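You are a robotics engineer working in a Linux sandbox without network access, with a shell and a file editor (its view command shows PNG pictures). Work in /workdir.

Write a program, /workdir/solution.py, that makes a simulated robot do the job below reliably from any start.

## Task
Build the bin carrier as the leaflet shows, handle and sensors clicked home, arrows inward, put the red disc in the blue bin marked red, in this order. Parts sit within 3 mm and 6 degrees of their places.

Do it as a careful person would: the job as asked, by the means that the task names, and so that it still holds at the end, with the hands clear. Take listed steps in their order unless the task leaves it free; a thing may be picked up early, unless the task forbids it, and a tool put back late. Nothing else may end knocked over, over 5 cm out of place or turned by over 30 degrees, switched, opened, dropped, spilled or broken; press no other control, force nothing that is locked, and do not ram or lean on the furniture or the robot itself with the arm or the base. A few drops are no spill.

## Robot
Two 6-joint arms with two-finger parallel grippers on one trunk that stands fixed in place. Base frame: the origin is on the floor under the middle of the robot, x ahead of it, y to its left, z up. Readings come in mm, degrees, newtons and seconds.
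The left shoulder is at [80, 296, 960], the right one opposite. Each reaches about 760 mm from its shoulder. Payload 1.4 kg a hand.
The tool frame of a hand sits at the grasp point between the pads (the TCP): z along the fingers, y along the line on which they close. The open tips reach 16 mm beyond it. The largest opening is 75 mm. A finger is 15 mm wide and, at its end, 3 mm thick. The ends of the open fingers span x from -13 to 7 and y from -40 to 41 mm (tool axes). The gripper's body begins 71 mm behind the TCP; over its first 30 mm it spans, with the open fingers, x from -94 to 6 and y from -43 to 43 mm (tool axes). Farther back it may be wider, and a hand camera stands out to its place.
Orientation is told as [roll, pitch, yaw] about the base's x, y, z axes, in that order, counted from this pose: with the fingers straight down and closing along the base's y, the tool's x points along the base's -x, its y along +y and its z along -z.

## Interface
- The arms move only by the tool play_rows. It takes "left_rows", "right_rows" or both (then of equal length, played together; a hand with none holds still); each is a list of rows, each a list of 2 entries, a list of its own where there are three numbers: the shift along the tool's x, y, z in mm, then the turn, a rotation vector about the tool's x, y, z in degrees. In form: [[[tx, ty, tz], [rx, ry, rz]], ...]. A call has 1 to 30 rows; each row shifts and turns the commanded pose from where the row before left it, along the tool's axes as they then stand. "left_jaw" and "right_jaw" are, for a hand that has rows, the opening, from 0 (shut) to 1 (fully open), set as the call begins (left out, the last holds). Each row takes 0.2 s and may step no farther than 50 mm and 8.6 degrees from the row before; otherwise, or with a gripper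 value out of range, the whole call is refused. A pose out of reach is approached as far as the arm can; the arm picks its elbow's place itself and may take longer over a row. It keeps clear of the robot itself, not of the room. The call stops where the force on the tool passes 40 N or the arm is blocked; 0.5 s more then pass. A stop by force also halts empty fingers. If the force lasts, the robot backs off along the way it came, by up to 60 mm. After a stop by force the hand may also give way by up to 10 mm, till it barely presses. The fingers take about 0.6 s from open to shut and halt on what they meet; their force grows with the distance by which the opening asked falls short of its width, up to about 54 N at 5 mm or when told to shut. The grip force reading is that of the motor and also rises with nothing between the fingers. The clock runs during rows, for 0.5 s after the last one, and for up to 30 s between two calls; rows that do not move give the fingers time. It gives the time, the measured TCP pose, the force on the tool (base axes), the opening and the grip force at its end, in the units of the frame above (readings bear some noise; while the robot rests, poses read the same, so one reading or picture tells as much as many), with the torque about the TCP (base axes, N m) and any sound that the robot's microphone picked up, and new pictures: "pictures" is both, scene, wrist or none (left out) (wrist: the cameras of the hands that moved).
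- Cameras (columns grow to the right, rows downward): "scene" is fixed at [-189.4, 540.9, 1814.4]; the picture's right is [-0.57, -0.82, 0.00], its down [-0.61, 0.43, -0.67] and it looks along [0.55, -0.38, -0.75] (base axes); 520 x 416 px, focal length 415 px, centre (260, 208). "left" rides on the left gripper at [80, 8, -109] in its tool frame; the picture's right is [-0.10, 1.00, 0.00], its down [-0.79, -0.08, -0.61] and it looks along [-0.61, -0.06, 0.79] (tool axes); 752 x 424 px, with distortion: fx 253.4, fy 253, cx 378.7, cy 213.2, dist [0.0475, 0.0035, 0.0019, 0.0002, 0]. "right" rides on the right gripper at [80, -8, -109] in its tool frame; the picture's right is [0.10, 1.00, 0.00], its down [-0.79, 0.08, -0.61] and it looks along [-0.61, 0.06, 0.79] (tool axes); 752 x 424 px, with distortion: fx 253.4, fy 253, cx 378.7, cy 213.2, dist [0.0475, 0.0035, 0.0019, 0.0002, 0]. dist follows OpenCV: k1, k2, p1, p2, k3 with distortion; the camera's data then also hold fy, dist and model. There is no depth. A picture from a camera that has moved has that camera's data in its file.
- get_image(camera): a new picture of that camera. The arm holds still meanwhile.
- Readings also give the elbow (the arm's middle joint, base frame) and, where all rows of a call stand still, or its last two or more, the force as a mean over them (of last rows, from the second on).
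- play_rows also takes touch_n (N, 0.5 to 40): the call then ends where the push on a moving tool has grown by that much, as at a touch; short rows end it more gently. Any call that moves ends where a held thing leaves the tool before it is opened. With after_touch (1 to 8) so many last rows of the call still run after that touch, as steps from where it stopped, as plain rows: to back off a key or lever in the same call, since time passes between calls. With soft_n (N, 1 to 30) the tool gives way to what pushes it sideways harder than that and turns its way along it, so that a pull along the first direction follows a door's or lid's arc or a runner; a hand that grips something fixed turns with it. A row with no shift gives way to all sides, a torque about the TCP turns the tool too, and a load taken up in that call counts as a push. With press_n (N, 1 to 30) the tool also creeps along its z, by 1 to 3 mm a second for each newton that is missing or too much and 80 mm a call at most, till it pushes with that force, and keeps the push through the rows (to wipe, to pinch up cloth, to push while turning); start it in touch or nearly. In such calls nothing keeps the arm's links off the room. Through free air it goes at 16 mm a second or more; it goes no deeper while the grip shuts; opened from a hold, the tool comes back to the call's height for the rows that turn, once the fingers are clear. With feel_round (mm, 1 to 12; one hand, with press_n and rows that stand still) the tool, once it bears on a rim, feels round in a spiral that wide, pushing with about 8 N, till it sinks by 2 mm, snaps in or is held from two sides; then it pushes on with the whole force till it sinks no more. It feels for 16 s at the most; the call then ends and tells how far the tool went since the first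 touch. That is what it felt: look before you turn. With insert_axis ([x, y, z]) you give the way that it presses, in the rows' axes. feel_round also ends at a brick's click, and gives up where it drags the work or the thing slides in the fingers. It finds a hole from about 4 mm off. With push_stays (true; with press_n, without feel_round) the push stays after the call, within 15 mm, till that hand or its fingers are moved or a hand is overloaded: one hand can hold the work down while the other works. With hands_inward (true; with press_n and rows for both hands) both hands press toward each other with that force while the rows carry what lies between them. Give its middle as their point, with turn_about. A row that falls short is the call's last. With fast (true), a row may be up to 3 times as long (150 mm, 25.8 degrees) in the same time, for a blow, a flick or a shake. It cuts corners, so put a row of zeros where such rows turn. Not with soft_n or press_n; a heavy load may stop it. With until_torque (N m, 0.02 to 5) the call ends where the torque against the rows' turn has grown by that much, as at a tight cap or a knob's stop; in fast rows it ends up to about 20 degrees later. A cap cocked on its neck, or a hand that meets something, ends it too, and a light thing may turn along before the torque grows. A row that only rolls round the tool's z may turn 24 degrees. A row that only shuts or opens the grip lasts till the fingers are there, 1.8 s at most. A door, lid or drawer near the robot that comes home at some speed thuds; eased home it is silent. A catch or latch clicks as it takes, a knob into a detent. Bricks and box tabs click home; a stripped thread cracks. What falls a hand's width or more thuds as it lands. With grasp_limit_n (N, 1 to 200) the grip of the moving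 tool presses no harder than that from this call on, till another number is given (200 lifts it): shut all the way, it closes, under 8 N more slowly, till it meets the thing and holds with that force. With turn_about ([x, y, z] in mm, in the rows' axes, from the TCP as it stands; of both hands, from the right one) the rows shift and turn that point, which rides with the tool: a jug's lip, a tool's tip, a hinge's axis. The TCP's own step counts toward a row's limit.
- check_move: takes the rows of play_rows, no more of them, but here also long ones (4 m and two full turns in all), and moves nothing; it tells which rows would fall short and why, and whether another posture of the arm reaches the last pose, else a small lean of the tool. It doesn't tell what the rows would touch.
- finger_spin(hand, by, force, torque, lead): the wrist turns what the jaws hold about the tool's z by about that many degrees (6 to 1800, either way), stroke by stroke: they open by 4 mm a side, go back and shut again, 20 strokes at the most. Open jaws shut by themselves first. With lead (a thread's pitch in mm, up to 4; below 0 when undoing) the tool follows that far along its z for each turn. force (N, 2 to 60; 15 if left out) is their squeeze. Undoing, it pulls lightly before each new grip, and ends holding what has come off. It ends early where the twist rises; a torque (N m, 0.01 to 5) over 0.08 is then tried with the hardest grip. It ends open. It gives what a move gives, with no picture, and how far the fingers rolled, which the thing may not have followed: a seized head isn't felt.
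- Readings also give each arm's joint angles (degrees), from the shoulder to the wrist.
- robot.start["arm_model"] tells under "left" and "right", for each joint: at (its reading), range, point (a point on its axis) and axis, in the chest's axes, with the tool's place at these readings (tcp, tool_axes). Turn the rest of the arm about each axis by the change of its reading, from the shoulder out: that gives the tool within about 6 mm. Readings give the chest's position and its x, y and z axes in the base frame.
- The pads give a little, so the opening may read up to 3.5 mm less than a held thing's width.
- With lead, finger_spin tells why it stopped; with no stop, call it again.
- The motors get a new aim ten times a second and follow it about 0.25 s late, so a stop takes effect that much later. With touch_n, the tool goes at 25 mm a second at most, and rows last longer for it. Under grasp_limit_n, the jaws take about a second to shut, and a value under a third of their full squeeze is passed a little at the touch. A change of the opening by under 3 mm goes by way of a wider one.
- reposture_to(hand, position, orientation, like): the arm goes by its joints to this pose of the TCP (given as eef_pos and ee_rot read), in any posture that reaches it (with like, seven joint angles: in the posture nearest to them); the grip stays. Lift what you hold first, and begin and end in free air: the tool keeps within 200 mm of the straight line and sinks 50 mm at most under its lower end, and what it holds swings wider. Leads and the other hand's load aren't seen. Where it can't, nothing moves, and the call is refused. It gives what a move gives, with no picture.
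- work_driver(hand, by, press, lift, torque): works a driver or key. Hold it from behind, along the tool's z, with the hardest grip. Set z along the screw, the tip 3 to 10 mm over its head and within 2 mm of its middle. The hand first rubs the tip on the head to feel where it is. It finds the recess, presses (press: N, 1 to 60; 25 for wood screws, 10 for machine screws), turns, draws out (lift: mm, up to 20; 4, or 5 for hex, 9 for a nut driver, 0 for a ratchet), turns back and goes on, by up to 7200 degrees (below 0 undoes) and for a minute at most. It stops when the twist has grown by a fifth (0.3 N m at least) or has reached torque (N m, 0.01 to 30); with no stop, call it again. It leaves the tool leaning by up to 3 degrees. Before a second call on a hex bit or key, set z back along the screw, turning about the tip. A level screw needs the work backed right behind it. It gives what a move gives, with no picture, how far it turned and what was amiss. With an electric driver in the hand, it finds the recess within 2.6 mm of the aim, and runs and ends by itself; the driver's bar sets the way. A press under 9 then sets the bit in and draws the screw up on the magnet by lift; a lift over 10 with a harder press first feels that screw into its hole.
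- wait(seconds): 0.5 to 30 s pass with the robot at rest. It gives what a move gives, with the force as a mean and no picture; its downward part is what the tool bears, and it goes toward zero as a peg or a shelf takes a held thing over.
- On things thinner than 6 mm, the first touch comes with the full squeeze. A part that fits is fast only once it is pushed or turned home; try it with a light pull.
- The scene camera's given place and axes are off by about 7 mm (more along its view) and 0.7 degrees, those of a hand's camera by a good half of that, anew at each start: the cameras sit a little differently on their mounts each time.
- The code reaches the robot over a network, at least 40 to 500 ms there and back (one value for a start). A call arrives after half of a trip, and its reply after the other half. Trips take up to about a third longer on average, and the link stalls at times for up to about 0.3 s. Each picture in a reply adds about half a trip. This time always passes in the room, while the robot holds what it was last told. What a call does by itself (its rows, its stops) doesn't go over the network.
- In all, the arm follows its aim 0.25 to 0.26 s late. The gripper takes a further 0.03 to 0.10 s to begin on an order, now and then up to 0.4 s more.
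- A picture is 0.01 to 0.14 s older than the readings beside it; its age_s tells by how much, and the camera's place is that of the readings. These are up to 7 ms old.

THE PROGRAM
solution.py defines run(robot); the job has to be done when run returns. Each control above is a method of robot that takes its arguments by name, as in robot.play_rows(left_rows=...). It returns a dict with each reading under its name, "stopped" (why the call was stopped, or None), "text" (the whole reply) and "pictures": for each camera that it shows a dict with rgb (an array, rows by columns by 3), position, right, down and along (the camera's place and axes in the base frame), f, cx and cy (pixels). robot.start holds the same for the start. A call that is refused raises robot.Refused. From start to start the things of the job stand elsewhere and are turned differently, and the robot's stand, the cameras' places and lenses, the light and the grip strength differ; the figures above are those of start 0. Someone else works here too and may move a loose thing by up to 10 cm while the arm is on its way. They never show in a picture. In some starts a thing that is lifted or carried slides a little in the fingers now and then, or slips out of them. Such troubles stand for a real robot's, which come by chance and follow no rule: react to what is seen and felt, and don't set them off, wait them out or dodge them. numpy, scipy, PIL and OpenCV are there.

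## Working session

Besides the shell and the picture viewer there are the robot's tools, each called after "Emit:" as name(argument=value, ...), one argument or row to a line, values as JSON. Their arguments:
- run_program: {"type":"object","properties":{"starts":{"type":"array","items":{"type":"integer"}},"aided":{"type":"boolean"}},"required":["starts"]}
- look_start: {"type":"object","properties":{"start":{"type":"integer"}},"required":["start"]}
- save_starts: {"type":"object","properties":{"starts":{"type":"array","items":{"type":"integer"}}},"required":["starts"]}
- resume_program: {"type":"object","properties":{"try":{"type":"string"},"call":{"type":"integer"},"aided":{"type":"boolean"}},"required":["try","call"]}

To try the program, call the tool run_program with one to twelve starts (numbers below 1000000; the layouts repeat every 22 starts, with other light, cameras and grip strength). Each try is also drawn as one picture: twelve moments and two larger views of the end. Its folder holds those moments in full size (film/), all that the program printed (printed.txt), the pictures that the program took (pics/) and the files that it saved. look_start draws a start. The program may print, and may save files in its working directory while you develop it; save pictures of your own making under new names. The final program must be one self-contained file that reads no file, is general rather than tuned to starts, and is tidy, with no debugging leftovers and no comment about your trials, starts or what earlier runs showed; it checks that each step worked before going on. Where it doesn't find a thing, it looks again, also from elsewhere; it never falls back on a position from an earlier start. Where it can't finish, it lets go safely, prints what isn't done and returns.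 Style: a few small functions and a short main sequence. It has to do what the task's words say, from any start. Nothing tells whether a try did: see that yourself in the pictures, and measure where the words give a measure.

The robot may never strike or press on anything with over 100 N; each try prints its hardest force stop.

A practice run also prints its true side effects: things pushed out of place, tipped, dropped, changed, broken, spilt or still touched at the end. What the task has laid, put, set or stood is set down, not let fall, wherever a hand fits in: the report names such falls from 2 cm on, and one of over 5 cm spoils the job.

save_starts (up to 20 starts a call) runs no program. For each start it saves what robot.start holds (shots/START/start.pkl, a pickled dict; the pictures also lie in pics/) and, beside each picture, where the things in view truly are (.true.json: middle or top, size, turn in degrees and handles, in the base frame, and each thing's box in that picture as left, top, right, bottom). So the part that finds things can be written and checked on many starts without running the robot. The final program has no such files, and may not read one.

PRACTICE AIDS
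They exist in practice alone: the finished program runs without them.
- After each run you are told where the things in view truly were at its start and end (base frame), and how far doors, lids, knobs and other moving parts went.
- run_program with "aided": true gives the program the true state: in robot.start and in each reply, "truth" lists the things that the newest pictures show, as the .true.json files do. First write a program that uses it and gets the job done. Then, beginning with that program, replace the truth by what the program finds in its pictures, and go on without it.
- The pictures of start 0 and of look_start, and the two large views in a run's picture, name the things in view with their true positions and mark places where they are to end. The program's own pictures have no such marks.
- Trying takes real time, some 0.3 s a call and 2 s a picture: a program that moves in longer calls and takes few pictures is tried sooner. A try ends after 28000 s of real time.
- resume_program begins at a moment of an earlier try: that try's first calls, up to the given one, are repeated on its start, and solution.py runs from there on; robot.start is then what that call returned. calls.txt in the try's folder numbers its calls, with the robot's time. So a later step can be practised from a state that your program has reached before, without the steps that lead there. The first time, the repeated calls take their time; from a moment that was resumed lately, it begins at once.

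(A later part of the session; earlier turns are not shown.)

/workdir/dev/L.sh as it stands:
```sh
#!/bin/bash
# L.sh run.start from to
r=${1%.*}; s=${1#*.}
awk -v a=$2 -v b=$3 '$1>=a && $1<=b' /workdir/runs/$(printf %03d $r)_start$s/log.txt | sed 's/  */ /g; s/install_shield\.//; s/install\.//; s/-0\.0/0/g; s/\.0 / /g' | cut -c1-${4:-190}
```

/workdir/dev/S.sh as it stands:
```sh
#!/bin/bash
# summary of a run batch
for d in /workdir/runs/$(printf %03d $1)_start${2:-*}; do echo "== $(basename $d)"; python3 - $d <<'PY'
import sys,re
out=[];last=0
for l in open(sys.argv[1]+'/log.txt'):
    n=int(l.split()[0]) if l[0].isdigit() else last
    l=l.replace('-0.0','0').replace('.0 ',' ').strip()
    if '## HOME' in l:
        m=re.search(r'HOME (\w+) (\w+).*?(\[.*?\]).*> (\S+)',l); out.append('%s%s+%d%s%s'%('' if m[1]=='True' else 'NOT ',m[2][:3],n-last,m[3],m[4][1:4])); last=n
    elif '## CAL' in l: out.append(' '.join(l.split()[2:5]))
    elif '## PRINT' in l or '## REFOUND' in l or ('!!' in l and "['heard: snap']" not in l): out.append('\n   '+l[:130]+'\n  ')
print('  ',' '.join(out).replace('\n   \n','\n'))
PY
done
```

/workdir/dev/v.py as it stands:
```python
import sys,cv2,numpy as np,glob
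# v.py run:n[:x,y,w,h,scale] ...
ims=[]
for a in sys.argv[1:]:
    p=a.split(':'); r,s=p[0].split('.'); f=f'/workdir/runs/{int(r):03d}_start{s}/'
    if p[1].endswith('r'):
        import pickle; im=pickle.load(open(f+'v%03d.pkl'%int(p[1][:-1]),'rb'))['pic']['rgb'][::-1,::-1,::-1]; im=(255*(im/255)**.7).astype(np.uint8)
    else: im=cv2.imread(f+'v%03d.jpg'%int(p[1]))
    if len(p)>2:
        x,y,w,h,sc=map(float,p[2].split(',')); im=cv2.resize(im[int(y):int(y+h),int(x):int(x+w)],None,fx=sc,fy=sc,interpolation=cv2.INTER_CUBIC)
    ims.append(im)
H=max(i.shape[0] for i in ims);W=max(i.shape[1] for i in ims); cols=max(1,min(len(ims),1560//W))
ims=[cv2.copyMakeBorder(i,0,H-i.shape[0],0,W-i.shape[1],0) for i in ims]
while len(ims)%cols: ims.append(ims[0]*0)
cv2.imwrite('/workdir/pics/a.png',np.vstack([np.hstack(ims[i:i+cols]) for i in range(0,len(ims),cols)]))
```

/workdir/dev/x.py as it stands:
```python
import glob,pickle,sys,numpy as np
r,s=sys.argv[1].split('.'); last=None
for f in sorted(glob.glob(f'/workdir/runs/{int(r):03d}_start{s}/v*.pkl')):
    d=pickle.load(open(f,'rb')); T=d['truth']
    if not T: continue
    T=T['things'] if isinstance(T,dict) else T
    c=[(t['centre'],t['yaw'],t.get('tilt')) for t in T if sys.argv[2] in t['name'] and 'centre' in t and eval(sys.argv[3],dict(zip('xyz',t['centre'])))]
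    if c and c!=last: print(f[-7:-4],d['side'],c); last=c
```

```bash
cd /workdir; dev/S.sh 21 | cut -c1-420
```

```text
== 021_start19
   CAL 7 54 gui+105[-0.9 0.2 0].95 gui+25[-0.2 0.1 -0.1].91 gui+26[0 -0.3 -0.1].91 gui+24[-0.2 -0.2 0.0].95 shi+58[-0.2 -0.6 0.2].75 
   242 ## PRINT Trying again: the sensor is not where it was
   247 ## REFOUND sensor <422.5 -427.9 852.8 0.8 -0.5 6.5> 0.87/97
   sen+37[-0.2 0.3 -0.1].99 sen+29[-0.3 0.2 -0.1].99 sen+47[-0.1 -0.1 -0.1].99 han+27[-0.2 0.1 -0.2].83 gre+31[1.1 0.1 0.4].83 whi+30[0.9 0.5 0.4].80 red+26[-0.1 -0.3 0.2].79 
   496 ## REFOUND disc <407.8 109.2 873.5 -3.9 6.7 42.3> 0.67/55
   dis+31[1.3 -0.9 -2.4].67 gre+2[1 0.3 0.6].80 whi+2[0.6 0.8 0.9].82 red+2[-0.2 -1.3 0.5].80
== 021_start23
   CAL 3.1 48 gui+111[-0.1 0.3 0].69 gui+25[0.1 0.4 -0.1].55 gui+25[-0.4 0.2 -0.1].66 gui+24[-0.2 0 0.0].95 shi+62[-0.1 -0.4 0.1].79 sen+30[0 0.7 -0.1].99 sen+30[-0.2 0.1 -0.1].99 sen+24[0 0 -0.1].99 han+30[0 0.2 -0.2].84 gre+31[0.9 1.3 0.3].83 whi+29[0.4 1 0.4].81 red+29[0.8 0.4 0.2].87 
   478 ## REFOUND disc <404 109.6 870.3 6.9 0.7 83.8> 0.99/68
   dis+28[-3.1 -0.6 -5.6].99 gre+3[0.7 0.9 0.5].86 whi+2[0.1 0.9 0.6].84 red+2[0.6 0.2 0.7].77
== 021_start27
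   CAL 5.4 54 gui+104[-0.2 0.6 0.0].74 gui+23[-0.4 0.1 -0.1].69 gui+24[-0.1 0.2 -0.1].65 gui+23[-0.5 0 0].75 
   182 !! stopped in row 2 (left hand): the force on the tool passed its limit at 40 N (the readings are from after the stop); the co
   182 ## PRINT Trying again: stopped in row 2 (left hand): the force on the tool passed its limit at 40 N (the readings are from aft
   187 ## REFOUND shield <549.8 554.6 856.2 0 0 -2.6> 0.43/93
   354 ## PRINT Trying again: the shield does not go in
   369 ## PRINT Trying again: not found: shield
   377 ## PRINT Trying again: not found: shield
   385 ## PRINT Trying again: not found: shield
   393 ## PRINT Trying again: not found: shield
   401 ## PRINT Trying again: not found: shield
   409 ## PRINT Trying again: not found: shield
   417 ## PRINT Trying again: not found: shield
   425 ## PRINT Trying again: not found: shield
   425 ## PRINT Stopped: the shield could not be put in its place. Not done: shield, sensor, sensor, sensor, handle, green bin, white
  
== 021_start30
   CAL 4.2 54 
   87 !! stopped in row 11 (left hand): the held thing left the tool; the commanded pose is now the measured one ['stopped in row 11 
   87 ## PRINT Trying again: stopped in row 11 (left hand): the held thing left the tool; the commanded pose is now the measured one
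   92 ## REFOUND guide <401.6 82.6 857.4 2.7 3.2 0.5> 0.91/132
   112 ## PRINT Trying again: the guide lay on its side
   118 ## REFOUND guide <381.3 -2.8 861.2 0.6 0.4 84.6> 0.94/140
   gui+145[-0.2 0.4 0].74 gui+26[0 0.1 -0.1].66 gui+23[-0.1 -0.2 -0.1].81 gui+26[-0.5 -0.2 0].98 shi+65[-0.4 0.1 -0.1].85 sen+30[0.2 0.3 0].99 sen+25[-0.1 0.1 -0.1].99 sen+24[-0.2 0 -0.1].99 han+28[0.1 0.2 -0.1].80 gre+31[0.7 0.3 0.3].81 whi+30[1.6 0.6 0.4].81 red+32[1.1 0 0.3].84 
   513 ## REFOUND disc <406.4 120.5 871.5 -6 6.3 -42.6> 0.87/64
   dis+28[0.4 -0.4 -4.4].87 gre+3[0.6 0.6 0.6].87 whi+2[1.5 0.6 0.6].83 red+2[1.5 -1.4 0.7].77
== 021_start35
   CAL 4.4 54 
   69 !! stopped in row 8 (right hand): the held thing left the tool; the commanded pose is now the measured one ['stopped in row 8 (
   69 ## PRINT Trying again: stopped in row 8 (right hand): the held thing left the tool; the commanded pose is now the measured one
   74 ## REFOUND guide <410.9 -262.3 854.5 -0.5 -0.9 1.4> 0.90/102
   gui+121[0 0.3 0].77 gui+25[0.3 0 -0.1].62 
   149 ## PRINT Trying again: the guide is not where it was
   154 ## REFOUND guide <422.1 -353.4 856.8 4.9 0.6 0.7> 0.88/166
   gui+33[0.2 0.1 -0.1].71 gui+26[0.2 -0.1 0.0].79 shi+63[0.5 0.3 -0.1].82 sen+27[-0.1 0.4 -0.1].99 sen+30[0.1 0.4 -0.1].99 sen+28[0.1 0.2 -0.1].99 han+26[-0.2 0.1 -0.2].84 gre+33[1.8 -0.4 0.5].80 whi+35[1.8 -0.4 0.5].81 red+35[1.8 0.5 0.4].86 
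   511 ## REFOUND disc <408 112.2 871 -6.5 5.9 -47.7> 0.87/64
   dis+29[0.8 -1.7 -4.9].87 gre+3[1.5 -0.4 0.6].86 whi+2[1.5 -0.4 0.8].85 NOT red+2[1.7 -1.4 0.8].85 red+34[-0.4 1.4 0.4].77
== 021_start40
   CAL 8.9 54 gui+112[-0.7 0.2 -0.1].91 gui+24[-0.4 0 -0.1].86 gui+22[-0.7 -0.1 -0.1].97 gui+23[-0.5 -0.2 0].95 shi+64[-0.2 0 0].73 sen+26[-0.1 0.1 -0.1].99 sen+22[-0.3 0.2 -0.1].99 sen+23[-0.1 0.4 -0.1].99 han+26[0 0.2 -0.2].97 gre+29[-0.3 0.6 0.4].77 
   374 ## PRINT Trying again: the white bin is not where it was
   376 ## REFOUND white bin <408.7 534.8 861.3 -1 1 -18.9> 0.82/100
   whi+40[1.4 1.4 0.3].87 
   414 ## PRINT Trying again: the red bin is not where it was
   430 ## PRINT Trying again: not found: red bin
   446 ## PRINT Trying again: not found: red bin
   462 ## PRINT Trying again: not found: red bin
   478 ## PRINT Trying again: not found: red bin
   494 ## PRINT Trying again: not found: red bin
   510 ## PRINT Trying again: not found: red bin
   526 ## PRINT Trying again: not found: red bin
   542 ## PRINT Trying again: not found: red bin
   558 ## PRINT Trying again: not found: red bin
   558 ## PRINT Stopped: the red bin could not be put in its place. Not done: red bin, disc
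  
== 021_start48
   CAL 3.1 48 gui+114[-0.2 0.2 0].88 gui+27[-0.5 -0.1 -0.1].75 gui+27[0 -0.1 -0.1].98 gui+25[-0.6 -0.1 0].97 shi+62[-0.3 0.2 0.2].75 sen+26[0 0.3 -0.1].99 sen+23[0 -0.1 -0.1].99 sen+24[-0.1 -0.1 -0.1].99 han+25[-0.1 0.1 -0.2].85 gre+30[-0.2 -1.2 0.3].78 NOT whi+28[-3.4 -0.2 0.4].83 whi+27[0.5 -1.1 0.5].84 red+25[-0.6 -1.2 0.3].79 
   489 ## REFOUND disc <402.2 108.9 870.9 5.9 5 45.8> 0.99/68
   dis+26[-3.9 -3.8 -5.0].99 gre+3[-0.4 -1 0.5].79 whi+2[0.4 -0.9 0.7].84 red+2[-0.8 -1.5 0.9].79
== 021_start7
   CAL 5.9 42 CAL 8.2 48 gui+133[-0.5 0.5 0].77 gui+26[0 0.4 -0.1].61 gui+26[0 0.1 0].69 gui+25[0.2 0.3 0.0].73 shi+61[-0.2 -0.1 -0.2].79 
   303 !! stopped in row 6 (right hand): the force on the tool passed its limit at 40 N (the readings are from after the stop); the c
   303 ## PRINT Trying again: stopped in row 6 (right hand): the force on the tool passed its limit at 40 N (the readings are from af
   304 !! None ['heard: pop']
   311 ## REFOUND sensor <325.6 -495.2 853.1 1 0.4 -0.8> 0.99/99
   sen+72[0.3 0.6 -0.1].93 sen+69[0 0.1 -0.1].92 sen+50[0.5 0.6 -0.1].99 han+30[-1.3 0.5 -0.2].64 gre+31[-0.1 1.4 0.5].80 whi+29[0.1 1 0.3].80 red+32[0.5 -1 0.3].81 
   624 ## REFOUND disc <415.2 102.4 868.6 -6.5 5.5 -47.7> 0.98/63
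   dis+40[4.4 -5.9 -7.2].98 gre+3[0 1.2 0.5].81 whi+2[-0.3 0.9 0.9].81 red+2[-0.4 -1 1.1].80
```

```bash
cd /workdir && grep FOUND runs/021_start27/log.txt | grep -E 'bin|shield' | head -4; dev/L.sh 21.27 174 190; ls runs/021_start27/*.jpg | head -8; python3 dev/v.py 21.27:$(grep FOUND runs/021_start27/log.txt | head -1 | cut -d' ' -f1) 21.27:187 21.27:187r 21.27:178
```

```text
28 ## FOUND red bin <441.5 574.7 856.0 0.0 0.0 -1.9> 0.85
28 ## FOUND green bin <432.2 301.0 856.0 -0.0 0.0 -2.1> 0.89
28 ## FOUND white bin <436.7 437.9 856.2 -0.0 -0.0 -2.1> 0.97
28 ## FOUND shield <555.1 431.4 855.0 -0.0 -0.1 -1.0> 0.84
174 look r local [-4.5 -0.6 0.9 0.2 -0.3 -0.3] pl:0.88/829 gu:0.75/158 se:0.95/101 se:0.92/48 sh:0.49/23
174 ## HOME True guide [-0.5 0 0] <10.1 -186 0 0 0 -0.1> 0.75/158
174 ## PLAN t=287 cpu=39 0 left shield [<0 -70 62 0 15 -90.0> 3] <554 434.2 855.2 -0.1 -0.1 -2.5> <483.7 -20 862 0 0 -179.9>
175 carry.park.travel r <271.8 -331.7 998.9 -0.3 -10.2 0.1> w 33.6 F [1 0.6 0.8]
176 pick.pinch.jaw l <270.8 332.2 1000.7 0.3 -10 0.1> w 33.6 F [-0.9 0.3 0.2]
177 pick.pinch.travel l <550.4 366.5 991.1 8.2 15.9 -89.9> w 33.6 F [-3.7 1.3 -0.2]
178 look l local [-2.6 -2.2 -2.3 -1 1.1 0.1] pl:0.92/29 G:0.01/15 W:0.63/128 sh:0.00/111
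179 pinch.settle.move l <550.8 365.7 976 5.7 15.6 -91.0> w 33.6 F [8.3 -0.3 3.1]
180 pinch.settle.move l <555.3 368 939.8 2.7 16 -91.8> w 33.6 F [-7.4 0 2.9]
181 pinch.settle.move l <563.1 368.8 937.5 4.6 17.4 -91.6> w 33.4 F [1.7 1.2 6.8]
182 !! stopped in row 2 (left hand): the force on the tool passed its limit at 40 N (the readings are from after the stop); the commanded pose is now the measured one ['stopped in row 2 (lef
182 pinch.settle.move l <557.4 365.3 916.6 1 15.5 -92.4> w 33.6 F [0.5 -0.5 0.7]
182 ## PRINT Trying again: stopped in row 2 (left hand): the force on the tool passed its limit at 40 N (the readings are from after the stop); the commanded pose is now the measured one
183 free_hands.release.move l <557.3 365.6 916.4 1 15.4 -92.4> w 33.6 F [1.1 0.3 1.5]
184 free_hands.release.jaw l <557.3 365.6 916.1 1 15.2 -92.4> w 45.6 F [2 -0.2 0.3]
185 free_hands.release.move l <553.5 355.9 946.1 2 15.3 -92.2> w 45.6 F [-9.1 1.1 -2.2]
186 find_again.find_shield.travel l <434 437.4 1026.8 -0.1 -19.2 0> w 45.6 F [2.2 1.2 1.0]
187 look l local [-2.2 -4 -0.5 -1 -0.2 -0.5] pl:0.95/129 R:0.89/169 G:0.11/23 W:0.94/190
187 ## REFOUND shield <549.8 554.6 856.2 0 0 -2.6> 0.43/93
187 ## PLAN t=312 cpu=41 0 left shield [<0 -70 62 0 15 -90.0> 3] <549.8 554.6 856.2 0 0 -2.6> <483.7 -20 862 0 0 -179.9>
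188 pick.pinch.jaw l <434.5 435.5 1028.7 -0.1 -20.6 -0.7> w 32.4 F [0.6 -0.3 -0.2]
189 pick.pinch.travel l <545 484.7 989.6 6.5 17.2 -90.6> w 32.4 F [0.7 0.9 0.7]
190 look l local [-1.4 -1.8 -2.9 -1.3 1 0.5] R:0.69/112 G:0.12/13 W:0.70/118 sh:0.01/48
runs/021_start27/v023.jpg
runs/021_start27/v026.jpg
runs/021_start27/v028.jpg
runs/021_start27/v031.jpg
runs/021_start27/v038.jpg
runs/021_start27/v057.jpg
runs/021_start27/v061.jpg
runs/021_start27/v065.jpg
```

View /workdir/pics/a.png

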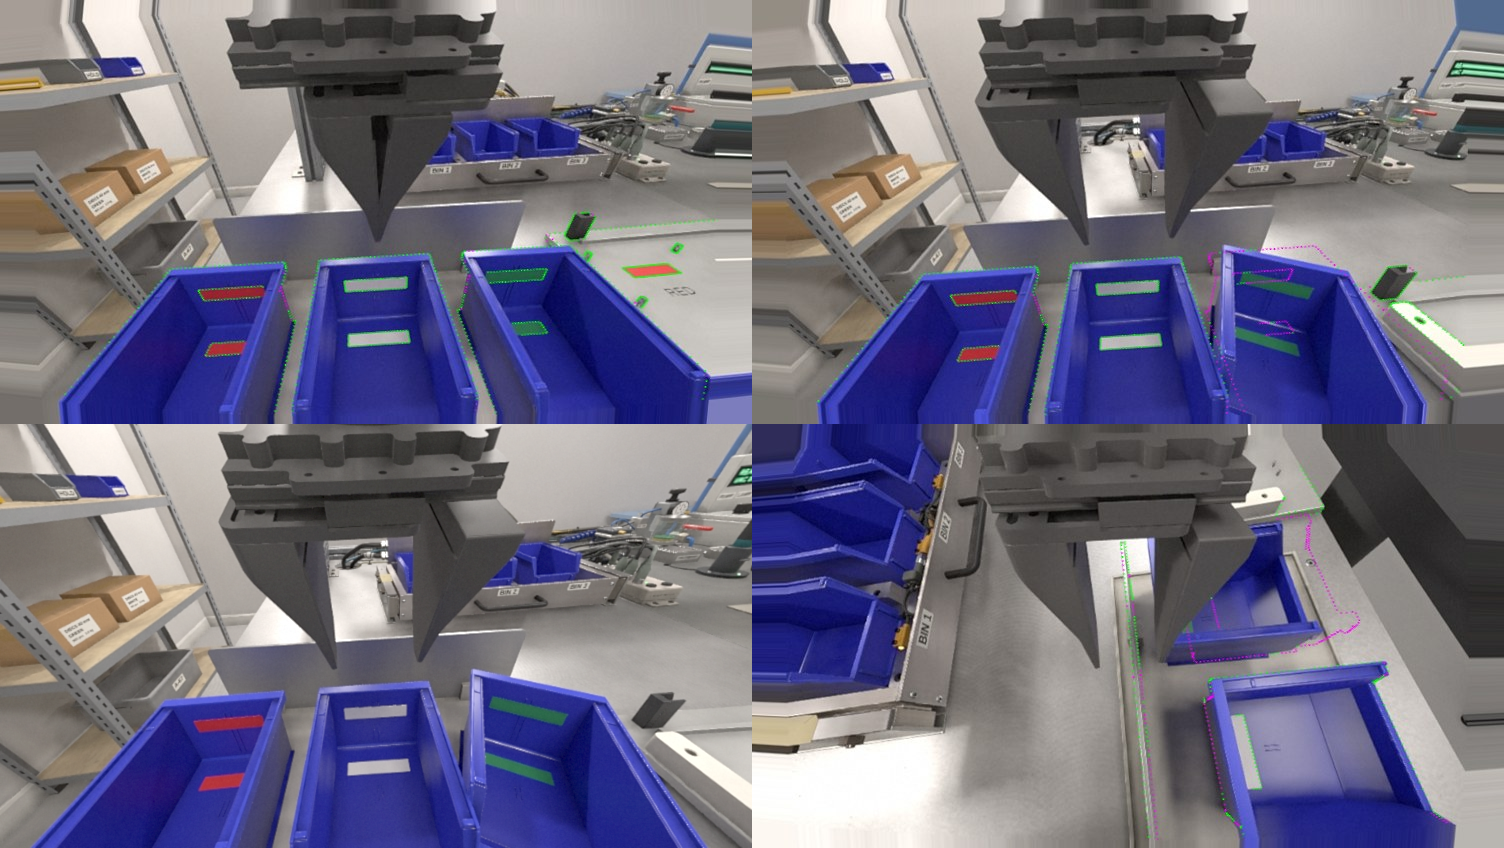

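```bash
cd /workdir && python3 dev/x.py 21.40 'carrier bin' 'y>250' | tail -12 | cut -c1-200; dev/L.sh 21.40 370 395; python3 dev/v.py 21.40:374 21.40:376 21.40:379 21.40:414 21.40:416 21.40:422
```

```text
195 left [([431.0, 568.0, 895.0], -87.0, 0), ([438.0, 431.0, 895.0], -87.0, 0), ([446.0, 294.0, 895.0], -87.0, 0)]
207 left [([430.0, 565.0, 895.0], -87.0, 0), ([437.0, 429.0, 895.0], -87.0, 0), ([443.0, 292.0, 895.0], -87.0, 0)]
210 left [([428.0, 564.0, 895.0], -88.0, 0), ([434.0, 427.0, 895.0], -88.0, 0), ([440.0, 290.0, 895.0], -88.0, 0)]
213 left [([424.0, 558.0, 895.0], -88.0, 0), ([429.0, 422.0, 895.0], -88.0, 0), ([435.0, 285.0, 895.0], -88.0, 0)]
216 left [([422.0, 548.0, 895.0], -89.0, 0), ([424.0, 411.0, 895.0], -89.0, 0), ([428.0, 274.0, 895.0], -89.0, 0)]
222 left [([408.0, 537.0, 897.0], -108.0, 1), ([302.0, 363.0, 893.0], -45.0, 9), ([428.0, 272.0, 895.0], -87.0, 0)]
351 left [([408.0, 537.0, 897.0], -108.0, 1), ([302.0, 363.0, 893.0], -45.0, 9), ([428.0, 270.0, 895.0], -87.0, 0)]
353 left [([408.0, 537.0, 897.0], -108.0, 1), ([302.0, 363.0, 893.0], -45.0, 9), ([428.0, 270.0, 919.0], -87.0, 0)]
355 left [([408.0, 537.0, 897.0], -108.0, 1), ([302.0, 363.0, 893.0], -45.0, 9)]
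388 left [([408.0, 538.0, 897.0], -108.0, 1), ([302.0, 363.0, 893.0], -45.0, 9)]
390 left [([407.0, 538.0, 921.0], -108.0, 1), ([302.0, 363.0, 893.0], -45.0, 9)]
393 left [([302.0, 363.0, 893.0], -45.0, 9)]
370 is_home.travel l <342.1 -134.6 979.4 -10.5 -16.5 2.5> w 21.1 F [-0.9 1.9 -0.4]
371 look l local [-2.7 -0.5 -4.7 0.6 0 -0.5] pl:0.91/723 di:0.95/27 po:0.96/34 G:0.77/216 sh:0.20/98
371 ## HOME True green bin [-0.3 0.6 0.4] <10.3 -123.4 0.4 0 0 0.2> 0.77/216
371 ## PLAN t=634 cpu=74 3 left white bin [<-10 47.5 70 0 -20 0.0> 10] <436.1 430.3 856.3 0 0 1.9> <403.7 -10.2 862 0 0 -0.2>
372 pick.pinch.jaw l <343.1 -134.9 979.2 -10.4 -16.6 2.4> w 26.2 F [-1.5 0.6 -0.5]
373 pick.pinch.travel l <424.2 476.2 967.1 -0.1 -19.5 1.9> w 26.2 F [-0.2 -0.9 0.8]
374 look l local [0.6 -3 4.5 0.3 -0.2 -0.4] pl:0.79/79 R:0.04/18 W:0.07/26
374 ## PRINT Trying again: the white bin is not where it was
375 find_again.survey.travel l <435.2 429.6 1025 -0.2 -12.4 -0.1> w 26.2 F [4 1.9 2.4]
376 look l local [-1.6 -0.4 1.8 -0.4 -0.6 -0.2] pl:0.89/241 R:0.04/11 sh:0.54/54
376 ## REFOUND white bin <408.7 534.8 861.3 -1 1 -18.9> 0.82/100
376 ## PLAN t=645 cpu=78 3 left white bin [<-10 47.5 70 0 -30 0.0> 10] <408.7 534.8 861.3 -1 1 -18.9> <403.7 -10.2 862 0 0 -0.2>
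377 pick.pinch.jaw l <432.9 432.1 1021.9 -0.7 -12.6 0.3> w 26.2 F [-1.2 -0.1 0.5]
378 pick.pinch.travel l <415.3 580.1 975.1 -0.9 -28.9 -18.6> w 26.2 F [1.3 1.8 2.1]
379 look l local [-0.4 2.1 3.1 -0.4 0.2 -0.4] pl:0.59/229 G:0.38/32 sh:0.52/95 W:0.77/119
380 pinch.settle.move l <415.1 583.7 960.5 -1.4 -27.6 -18.2> w 26.2 F [2 3.3 0.4]
381 pinch.settle.move l <416.8 587.4 961.6 -0.6 -27.9 -18.4> w 26.2 F [2.2 2.2 1.3]
382 pinch.settle.move l <415.7 584.6 930.4 -1 -27.8 -18.5> w 26.2 F [2.9 2.6 0.1]
383 pinch.settle.move l <415.1 585.7 930.3 -1 -27.7 -18.3> w 26.2 F [-0.6 -1.7 0.7]
384 pinch.settle.move l <418.6 586.9 932 -0.6 -28.1 -18.5> w 26.2 F [-5.9 -6.8 -2.5]
385 pinch.settle.move l <417.9 588.2 932.8 -0.7 -28.2 -18.0> w 26.2 F [0.2 0.1 0.7]
386 pinch.settle.move l <417.1 588.5 931.7 -0.8 -28.2 -17.9> w 26.2 F [1.8 0.3 1.7]
387 pick.pinch.jaw l <417.4 588 931.6 -0.9 -28.2 -17.9> w 9.2 F [0.2 0.5 0.3]
388 look l local [-1.9 -1.6 4 0.2 -0.2 -0.1] pl:0.32/102 sh:0.50/47 W:0.73/138
389 carry.pick.move l <415.5 583.7 957.1 -0.2 -28.3 -18.2> w 9.2 F [-3.1 -3.6 -2.4] off [4.2 546.3 23.9 -0.3 1.6 -18.4]
390 look l local [-4.1 6.8 1.7 -0.8 -0.4 -0.5] pl:0.46/158 sh:0.56/97 W:0.78/166 off [1.6 553.8 22.5 -1.3 1.3 -18.9] grip <-10.1 47 71.5 0.4 -29.8 0.3>
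391 carry.insert.travel l <392.6 37.7 1074.1 0.2 -29.6 0.2> w 9.2 F [4.9 -5.6 3.7] off [-1.3 0.6 140.8 -0.2 0.2 0.0]
392 carry.insert.travel l <393.4 36.6 981.5 0.2 -29.7 0.3> w 9.2 F [1 -2 1.1] off [-0.3 -0.5 48.3 -0.2 0.1 0.1]
393 look l local [-3.9 -1.1 -1.7 0.3 0.2 -0.6] pl:0.94/421 G:0.67/48 sh:0.59/80 W:0.83/217 off [-1.3 -6.3 44.1 1.9 0.8 0.3] grip <-9.8 47.6 70.5 -0.7 -30 0.5>
394 insert.settle.move l <392.8 36.4 961.5 -0.4 -30.2 0.4> w 9.2 F [3.3 -5.3 0.7] off [-0.7 -0.6 28.8 0.3 -0.3 0.3]
395 look l local [-4 -1.2 -1.8 0.2 0.1 -0.8] pl:0.93/435 G:0.58/58 sh:0.74/83 W:0.83/217 off [-1.2 -0.5 27.9 0.4 -0.2 0.2] grip <-9.8 47.5 70.5 -0.8 -30 0.5>
```

View /workdir/pics/a.png

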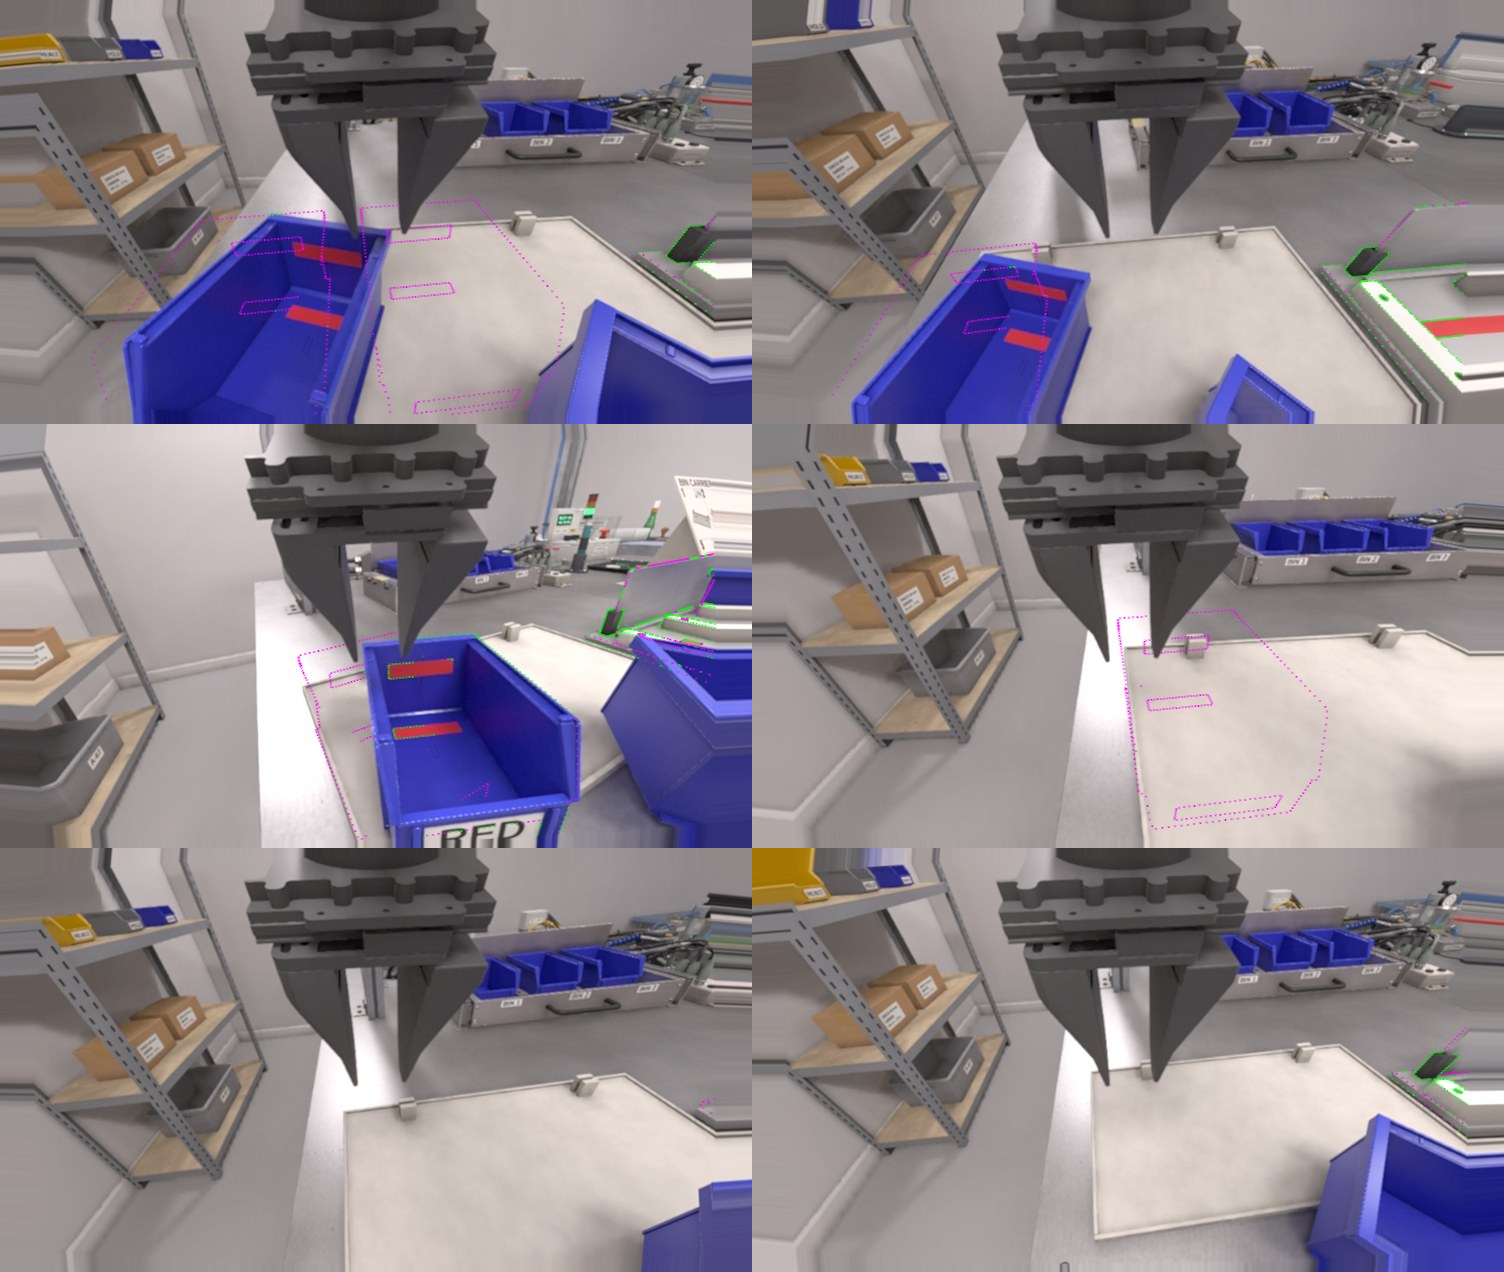

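```bash
cd /workdir && python3 dev/x.py 21.40 'shield' 'y>-250' | head -14 | cut -c1-200; dev/L.sh 21.40 180 226 | grep -v 'settle.move' ; dev/L.sh 21.40 214 215; python3 dev/v.py 21.40:210r 21.40:213r 21.40:216r 21.40:223
```

```text
023 right [([567.0, 437.0, 906.0], -88.0, 0)]
190 left [([565.0, 437.0, 906.0], -88.0, 3)]
195 left [([554.0, 437.0, 906.0], -87.0, 3)]
198 left [([554.0, 437.0, 907.0], -87.0, 2)]
201 left [([554.0, 437.0, 906.0], -87.0, 3)]
207 left [([552.0, 434.0, 910.0], -87.0, 4)]
210 left [([549.0, 432.0, 912.0], -88.0, 4)]
213 left [([543.0, 429.0, 920.0], -88.0, 6)]
216 left [([540.0, 426.0, 980.0], -88.0, 15)]
222 left [([475.0, -10.0, 961.0], 90.0, 7)]
228 left [([481.0, -8.0, 956.0], 90.0, 1)]
236 left [([481.0, -8.0, 940.0], 90.0, 0)]
245 left [([481.0, -9.0, 912.0], 90.0, 0)]
180 is_home.travel r <343.5 -198.9 974.6 -0.4 -9.8 0.1> w 33.7 F [-0.7 -0.2 -1.6]
181 look r local [-3.8 0.1 1.1 0 -0.3 -0.5] pl:0.93/900 gu:0.95/167 se:0.92/99 se:0.93/22 G:0.32/41 sh:0.65/39
181 ## HOME True guide [-0.5 -0.2 0] <10.1 -186.2 0 0 0 -0.1> 0.95/167
181 ## PLAN t=302 cpu=41 0 left shield [<0 -70 62 0 15 -90.0> 3] <565.6 434.4 856 0 0 3.4> <481.7 -10.5 862 0 0 179.8>
182 carry.park.travel r <273.1 -329.8 1001.8 -0.3 -10.1 0.0> w 33.7 F [0 0.8 0.9]
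183 pick.pinch.jaw l <268.6 328.1 999.1 0.3 -10.1 0> w 33.7 F [0.4 -0.5 0.8]
184 pick.pinch.travel l <567.7 364.4 993.7 12.9 15.1 -82.8> w 33.7 F [-5.2 0.9 -1.2]
185 look l local [-3.5 0 0.9 -0.5 -0.5 0] pl:0.88/135 G:0.77/154 W:0.75/164 sh:0.43/112
189 pick.pinch.jaw l <568.4 363.9 916.3 3.5 15.3 -86.5> w 2.7 F [1.6 -1.1 0.5]
190 look l local [-2.4 -2.5 -1 0 0.3 -0.2] pl:0.88/21 G:0.59/107 W:0.25/48 sh:0.00/25
195 look l local [-5.2 -1.1 -0.9 -0.3 -0.5 -0.1] pl:0.86/24 G:0.73/116 W:0.32/54 sh:0.00/25 off [71.2 446.2 -5.3 3.6 0 -176.6] grip <0 -73.2 58.3 0 15.8 -90.0>
198 look l local [-5.8 0.8 -0.5 -0.2 -0.4 0.7] pl:0.91/25 G:0.76/116 W:0.26/53 sh:0.00/25 off [71.4 446.4 -4.2 3.6 0.4 -176.0] grip <0 -73.2 58.3 0 15.8 -90.0>
201 look l local [-4 0.6 -0.3 0 0 0.5] pl:0.93/62 G:0.68/110 W:0.40/70 sh:0.00/25 off [73.2 449.9 13.1 4 2.7 -176.4] grip <0 -73.2 58.3 0 15.8 -90.0>
204 look l local [-3 1.1 -1.7 -0.1 0.1 0.4] pl:0.83/55 G:0.72/114 W:0.40/71 sh:0.00/25 off [74 450 12.6 4.3 2.6 -176.5] grip <0 -73.2 58.3 0 15.8 -90.0>
207 look l local [-0.5 1.4 -2.4 -0.4 0.1 0.1] pl:0.82/69 G:0.76/120 W:0.47/81 sh:0.00/25 off [74.3 446.8 16.2 4.3 0.8 -176.9] grip <0 -73.2 58.3 0 15.8 -90.0>
210 look l local [1.3 1.1 -3.4 -0.5 0.5 -0.1] pl:0.71/62 G:0.72/115 W:0.48/83 sh:0.00/25 off [73.2 444.6 18.1 4.5 0.4 -177.4] grip <0 -73.2 58.3 0 15.8 -90.0>
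213 look l local [3.4 2.8 -4.7 -0.9 0.9 -0.2] pl:0.71/59 G:0.71/111 W:0.52/95 sh:0.00/25 off [70.2 444.1 28.7 4.7 -0.3 -177.5] grip <0 -73.2 58.3 0 15.8 -90.0>
216 look l local [0.2 5.3 -2.7 -1.6 0.2 0.1] pl:0.79/87 G:0.79/167 W:0.46/156 sh:0.00/25 off [66.7 447.6 98.3 18.5 3.2 -174.4] grip <0 -73.2 58.3 0 15.8 -90.0>
217 pick.lift_shield.travel l <431.1 254.6 1026.1 8.6 16.8 -89.3> w 2.7 F [-5.8 3.4 -5.3] off [-40.1 339.2 107.8 -12.8 -1.5 178.0]
218 carry.insert.travel l <384.3 127.5 1042.5 -7.8 -5 22.0> w 2.7 F [-0.5 0.9 -3.7] off [-137.7 110.6 100.7 13.6 -19.2 -66.2]
219 carry.insert.travel l <479.2 61.7 993.1 0.2 15.9 89.9> w 2.7 F [-8.7 2.5 -6.3] off [-2.9 -1 73 -0.1 0.2 0.1]
220 insert.watch_shield.jaw r <272.1 -329.9 1001.2 -0.3 -10 -0.1> w 0 F [1.2 0 0.9]
221 insert.watch_shield.travel r <371.6 -133.3 1031 0 -44.7 25.0> w 0 F [0.2 0.1 0.8]
222 look l local [-3.5 -0.9 -0.5 0.3 -0.5 -0.4] pl:0.67/464 G:0.61/23 sh:0.00/25 off [-6.5 -5.4 73.1 1.7 -0.6 -0.4] grip <0 -73.2 58.3 0 15.8 -90.0>
223 look r local [-4.7 -0.3 1.4 -0.3 -0.1 -0.3] pl:0.92/816 R:0.21/49 G:0.64/122 sh:0.00/25
223 ## WATCH <0 -71.4 76.2 0 20.9 -90.0> off [-6.1 4 49.5 6.8 -0.6 -0.4]
226 insert.watch_shield.jaw r <370.6 -133.6 1031.1 -0.3 -44.4 25.4> w 0 F [0 0.1 1.0]
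214 lift_shield.settle.move l <544.4 358.6 1001.9 9.4 17 -84.9> w 2.7 F [12.2 -2.7 1.0] off [68.5 444 84.2 13.8 2.4 -176.8]
215 lift_shield.settle.move l <545 358.5 1012.2 11.9 17.9 -82.6> w 2.7 F [-7.4 1.6 -6.7] off [69.3 445.2 96.2 17.3 4.2 -175.0]
```

View /workdir/pics/a.png

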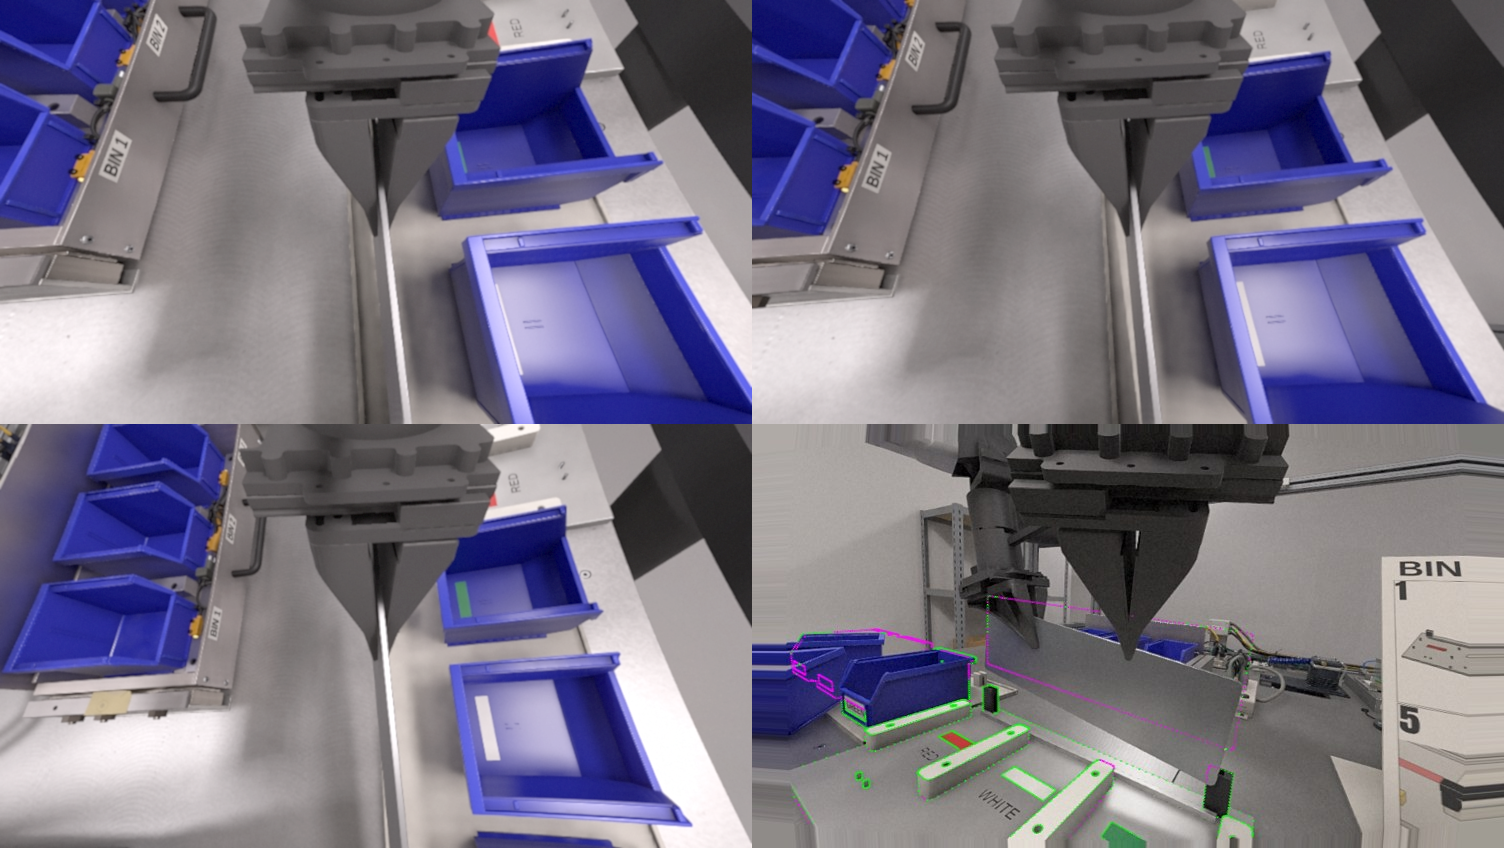

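```bash
cd /workdir && for d in runs/01[6789]* runs/02*; do echo -n "$(basename $d) "; grep -m1 -B400 WATCH $d/log.txt | grep 'grip <-*0.0 -[67]' | head -1 | sed 's/.*grip//' | tr '\n' ' '; grep -m2 WATCH $d/log.txt | sed 's/.*WATCH//; s/off.*//' | tr '\n' ' '; grep -m1 'PLAN.*shield' $d/log.txt | cut -d'<' -f3; done | sed 's/-0\.0/0/g; s/\.0\([ >]\)/\1/g; s/ -90>/>/g; s/<0 /</g'; dev/L.sh 21.40 186 212 | grep -v look | cut -c1-150
```

```text
016_start13  <-72.5 61.2 0 15.3>  <-72.4 61.5 0 15.2>  556.1 442.8 855.9 0 0 9.2> 
016_start2  <-70.1 62.5 0 15.2>  <-67.2 63.1 0 15.1>  558 440.8 854.8 0 -0.1 6.4> 
016_start3  <-70 59.9 0 15.4>  <-67.9 62 0 15.3>  558.8 442.3 856.2 0 0 1.5> 
016_start4  <-71.6 61.9 0 15.1>  <-72 61.3 0 15.2>  572 438.7 856 0 0 5.9> 
016_start5  <-70.6 73.9 0 15.5>  <-67.8 67.3 0 15.3>  554.6 435.7 854.7 0 -0.1 -2.4> 
016_start7 017_start0 018_start10  <-72.4 67.1 0 15.6>  <-68.4 60.3 0 14.7>   <-68.5 59.7 0 14.9>  548.9 436.8 855.2 0 0 -0.4> 
018_start11  <-71.9 65.2 0 15.5>  <-70.9 64.2 0 14.9>  543 418.7 856.5 0 0 -3.8> 
018_start15  <-71.5 63.5 0 15.6>  <-69.1 64.7 0 15.1>  547.2 416.5 856.3 0 0 4.2> 
018_start16  <-73.2 63.1 0 15.9>  <-69.9 63.5 0 15.7>  554.1 432.9 856.1 -0.1 0 3.1> 
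018_start17  <-72.4 67.6 0 15.1>  <-67.8 68.2 0 14.8>  542.8 430 856 0 0 -0.2> 
018_start18  <-70.3 61.9 0 14.9>  <-69.9 62.4 0 14.8>   <-69 61.4 0 15.4>  568.2 437.4 855.5 0 0 2.5> 
018_start19  <-70 62.4 0 14.9>  <-67.3 64.5 0 14.6>   <-68 61.3 0 15.3>  547.1 408.1 856.3 0 0 -3.8> 
018_start8  <-73.3 60 0 15.2>  <-67.5 63.8 0 17>   <-67.2 64.7 0 15.3>  544.6 434.6 855 0 0 3.5> 
019_start18  <-70.7 60.6 0 15.3>  <-69.1 63.8 0 16.5>   <-69.4 62.5 0 16.6>  569.9 434.3 855.9 -0.1 -0.1 1.9> 
019_start19  <-73.4 66.5 0 15.6>  <-73.5 64.8 0 15.1>   <-73.6 63.7 0 15.1>  553.1 407.1 856.1 0 0 -4.6> 
019_start8  <-70.5 59.1 0 14.9>  <-69.4 63.4 0 17.2>   <-69.8 62 0 16.9>  546.9 436.7 854.5 0 -0.1 2.9> 
020_start18  <-71.4 64 0 15.3>  <-69.7 65.6 0 16>   <-70.4 63.7 0 15.7>  569.4 434.7 856 -0.1 -0.1 2.3> 
020_start19  <-72.7 68.7 0 13.6>  <-73.1 62.8 0 17.4>   <-73.1 62.1 0 17.5>  550.6 405.5 856 -0.1 0 -4.8> 
020_start3  <-72.1 59.8 0 16>  <-68.9 62.8 0 15.6>   <-69.5 61.6 0 15.3>  567.9 440.3 856.1 0 0 -0.1> 
020_start8  <-70.7 61.3 0 15.1>  <-70.7 62.5 0 15.7>   <-70.6 60.9 0 15.3>  546.2 434.6 855.3 0 -0.1 2.3> 
021_start19  <-70.4 59.2 0 14.8>  <-74.6 63.1 0 15.6>   <-74.2 61.6 0 15>  550.4 406.3 856.6 0 0 -3.9> 
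021_start23  <-71.8 62.4 0 15.5>  <-72.4 64.2 0 15.6>   <-72.4 62.1 0 15>  560.9 411.2 856.3 -0.1 0 -1.7> 
021_start27  <-69.2 74.3 0 15.4>  <-58.3 66.6 0 15.2>   <-58.3 66.6 0 15.2>  554 434.2 855.2 -0.1 -0.1 -2.5> 
021_start30  <-71.6 62.7 0 15>  <-73.5 64.6 0 15.6>   <-73.2 63.3 0 15.2>  541.7 432.5 856 0 0 4.3> 
021_start35  <-72.7 57.9 0 15.7>  <-72.3 60.5 0 15.4>   <-72.6 58.4 0 14.9>  554.5 443.4 856.2 -0.1 0 10.2> 
021_start40  <-73.2 58.3 0 15.8>  <-71.4 76.2 0 20.9>   <-70.7 75.9 0 20.6>  565.6 434.4 856 0 0 3.4> 
021_start48  <-71 61.8 0 15.6>  <-72 61.9 0 15.6>   <-72.2 60.4 0 15.6>  574 437.9 855.9 0 0 5.6> 
021_start7  <-73.1 62.9 0 15.7>  <-69 63.6 0 15.8>   <-69.7 61.9 0 15.5>  559.7 431 855.2 0 0 0.3> 
186 pinch.settle.move l <567.5 364.4 982.4 11.7 15.3 -83.4> w 33.7 F [2.2 -0.4 -0.4]
187 pinch.settle.move l <569 363.6 920.1 4.3 15.5 -85.4> w 33.7 F [-1.8 -0.1 -0.8]
188 pinch.settle.move l <568.9 363.8 919.2 4.2 15.3 -85.5> w 33.7 F [-2.7 -0.5 -1.1]
189 pick.pinch.jaw l <568.4 363.9 916.3 3.5 15.3 -86.5> w 2.7 F [1.6 -1.1 0.5]
191 lift_shield.settle.move l <564.8 360.6 915 2.9 16.1 -87.1> w 2.7 F [0.8 0 -2.9] off [83.2 444.6 -4.9 4.3 0.5 -177.6]
192 lift_shield.settle.move l <562.9 361.7 915 2.6 15.9 -86.9> w 2.7 F [1.6 0.1 -3.9] off [80.7 445.5 -5.1 3.8 0.2 -177.4]
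193 lift_shield.settle.move l <557.3 361.7 916.1 1.8 16 -86.4> w 2.7 F [11.8 -1 -1.4] off [73.3 445.6 -4 2.6 0.3 -176.6]
194 lift_shield.settle.move l <557.2 361.4 915.4 1.7 16 -86.4> w 2.7 F [-1.7 0.1 -3.9] off [73.1 445.3 -4.7 2.4 0.3 -176.6]
196 lift_shield.settle.move l <556.4 360.3 915.9 2.8 15.9 -86.4> w 2.7 F [4.3 0.3 -3.0] off [73.8 444.2 -4.2 4.1 0.2 -176.9]
197 lift_shield.settle.move l <556.1 360.6 915.2 2.6 15.9 -86.3> w 2.7 F [-2.3 1.5 -3.3] off [73.1 444.5 -4.8 3.8 0.3 -176.7]
199 lift_shield.settle.move l <555.7 364.2 931.5 3.2 17.4 -85.7> w 2.7 F [-5.3 0.8 -0.3] off [72.6 449.5 13.4 4.6 2.6 -176.3]
200 lift_shield.settle.move l <554.7 364.6 930.7 3.1 17.3 -85.7> w 2.7 F [-5.1 0 -0.3] off [71.5 449.9 12.4 4.5 2.4 -176.3]
202 lift_shield.settle.move l <556.3 365.1 932.3 3 17.6 -85.8> w 2.7 F [5.6 -0.7 -0.7] off [73.1 450.7 14.4 4.3 2.9 -176.4]
203 lift_shield.settle.move l <556.3 364.6 932.4 3.2 17.5 -85.8> w 2.7 F [12.3 -1.2 0.3] off [73.4 450.1 14.4 4.6 2.7 -176.4]
205 lift_shield.settle.move l <555.1 364 932 3 17.4 -86.1> w 2.7 F [-10 4.1 -6.1] off [72.3 449.3 13.8 4.3 2.5 -176.7]
206 lift_shield.settle.move l <554.5 362.9 934.8 3 16.9 -86.0> w 2.7 F [4.3 1 -4.6] off [71.5 447.8 16 4.3 1.8 -176.6]
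208 lift_shield.settle.move l <555.8 362.4 936.5 3.5 16.4 -86.4> w 2.7 F [1.7 1.3 -4.6] off [74.1 446.7 17.1 5.2 1 -177.1]
209 lift_shield.settle.move l <553.2 360.9 939.1 3.4 16.1 -86.5> w 2.7 F [5.9 1.2 -3.3] off [71.5 444.9 19.3 5 0.5 -177.1]
211 lift_shield.settle.move l <553.3 360.5 942.4 3.3 16 -87.0> w 2.7 F [6.8 0.8 -3.3] off [72.2 444.5 22.5 5 0.4 -177.6]
212 lift_shield.settle.move l <549.6 358.4 951.2 3.7 16 -86.6> w 2.7 F [5.6 2.1 -6.6] off [68.5 442.5 31.3 5.5 0.4 -177.3]grep: runs/017_start0/log.txt: No such file or directory
grep: runs/017_start0/log.txt: No such file or directory
grep: runs/017_start0/log.txt: No such file or directory
```

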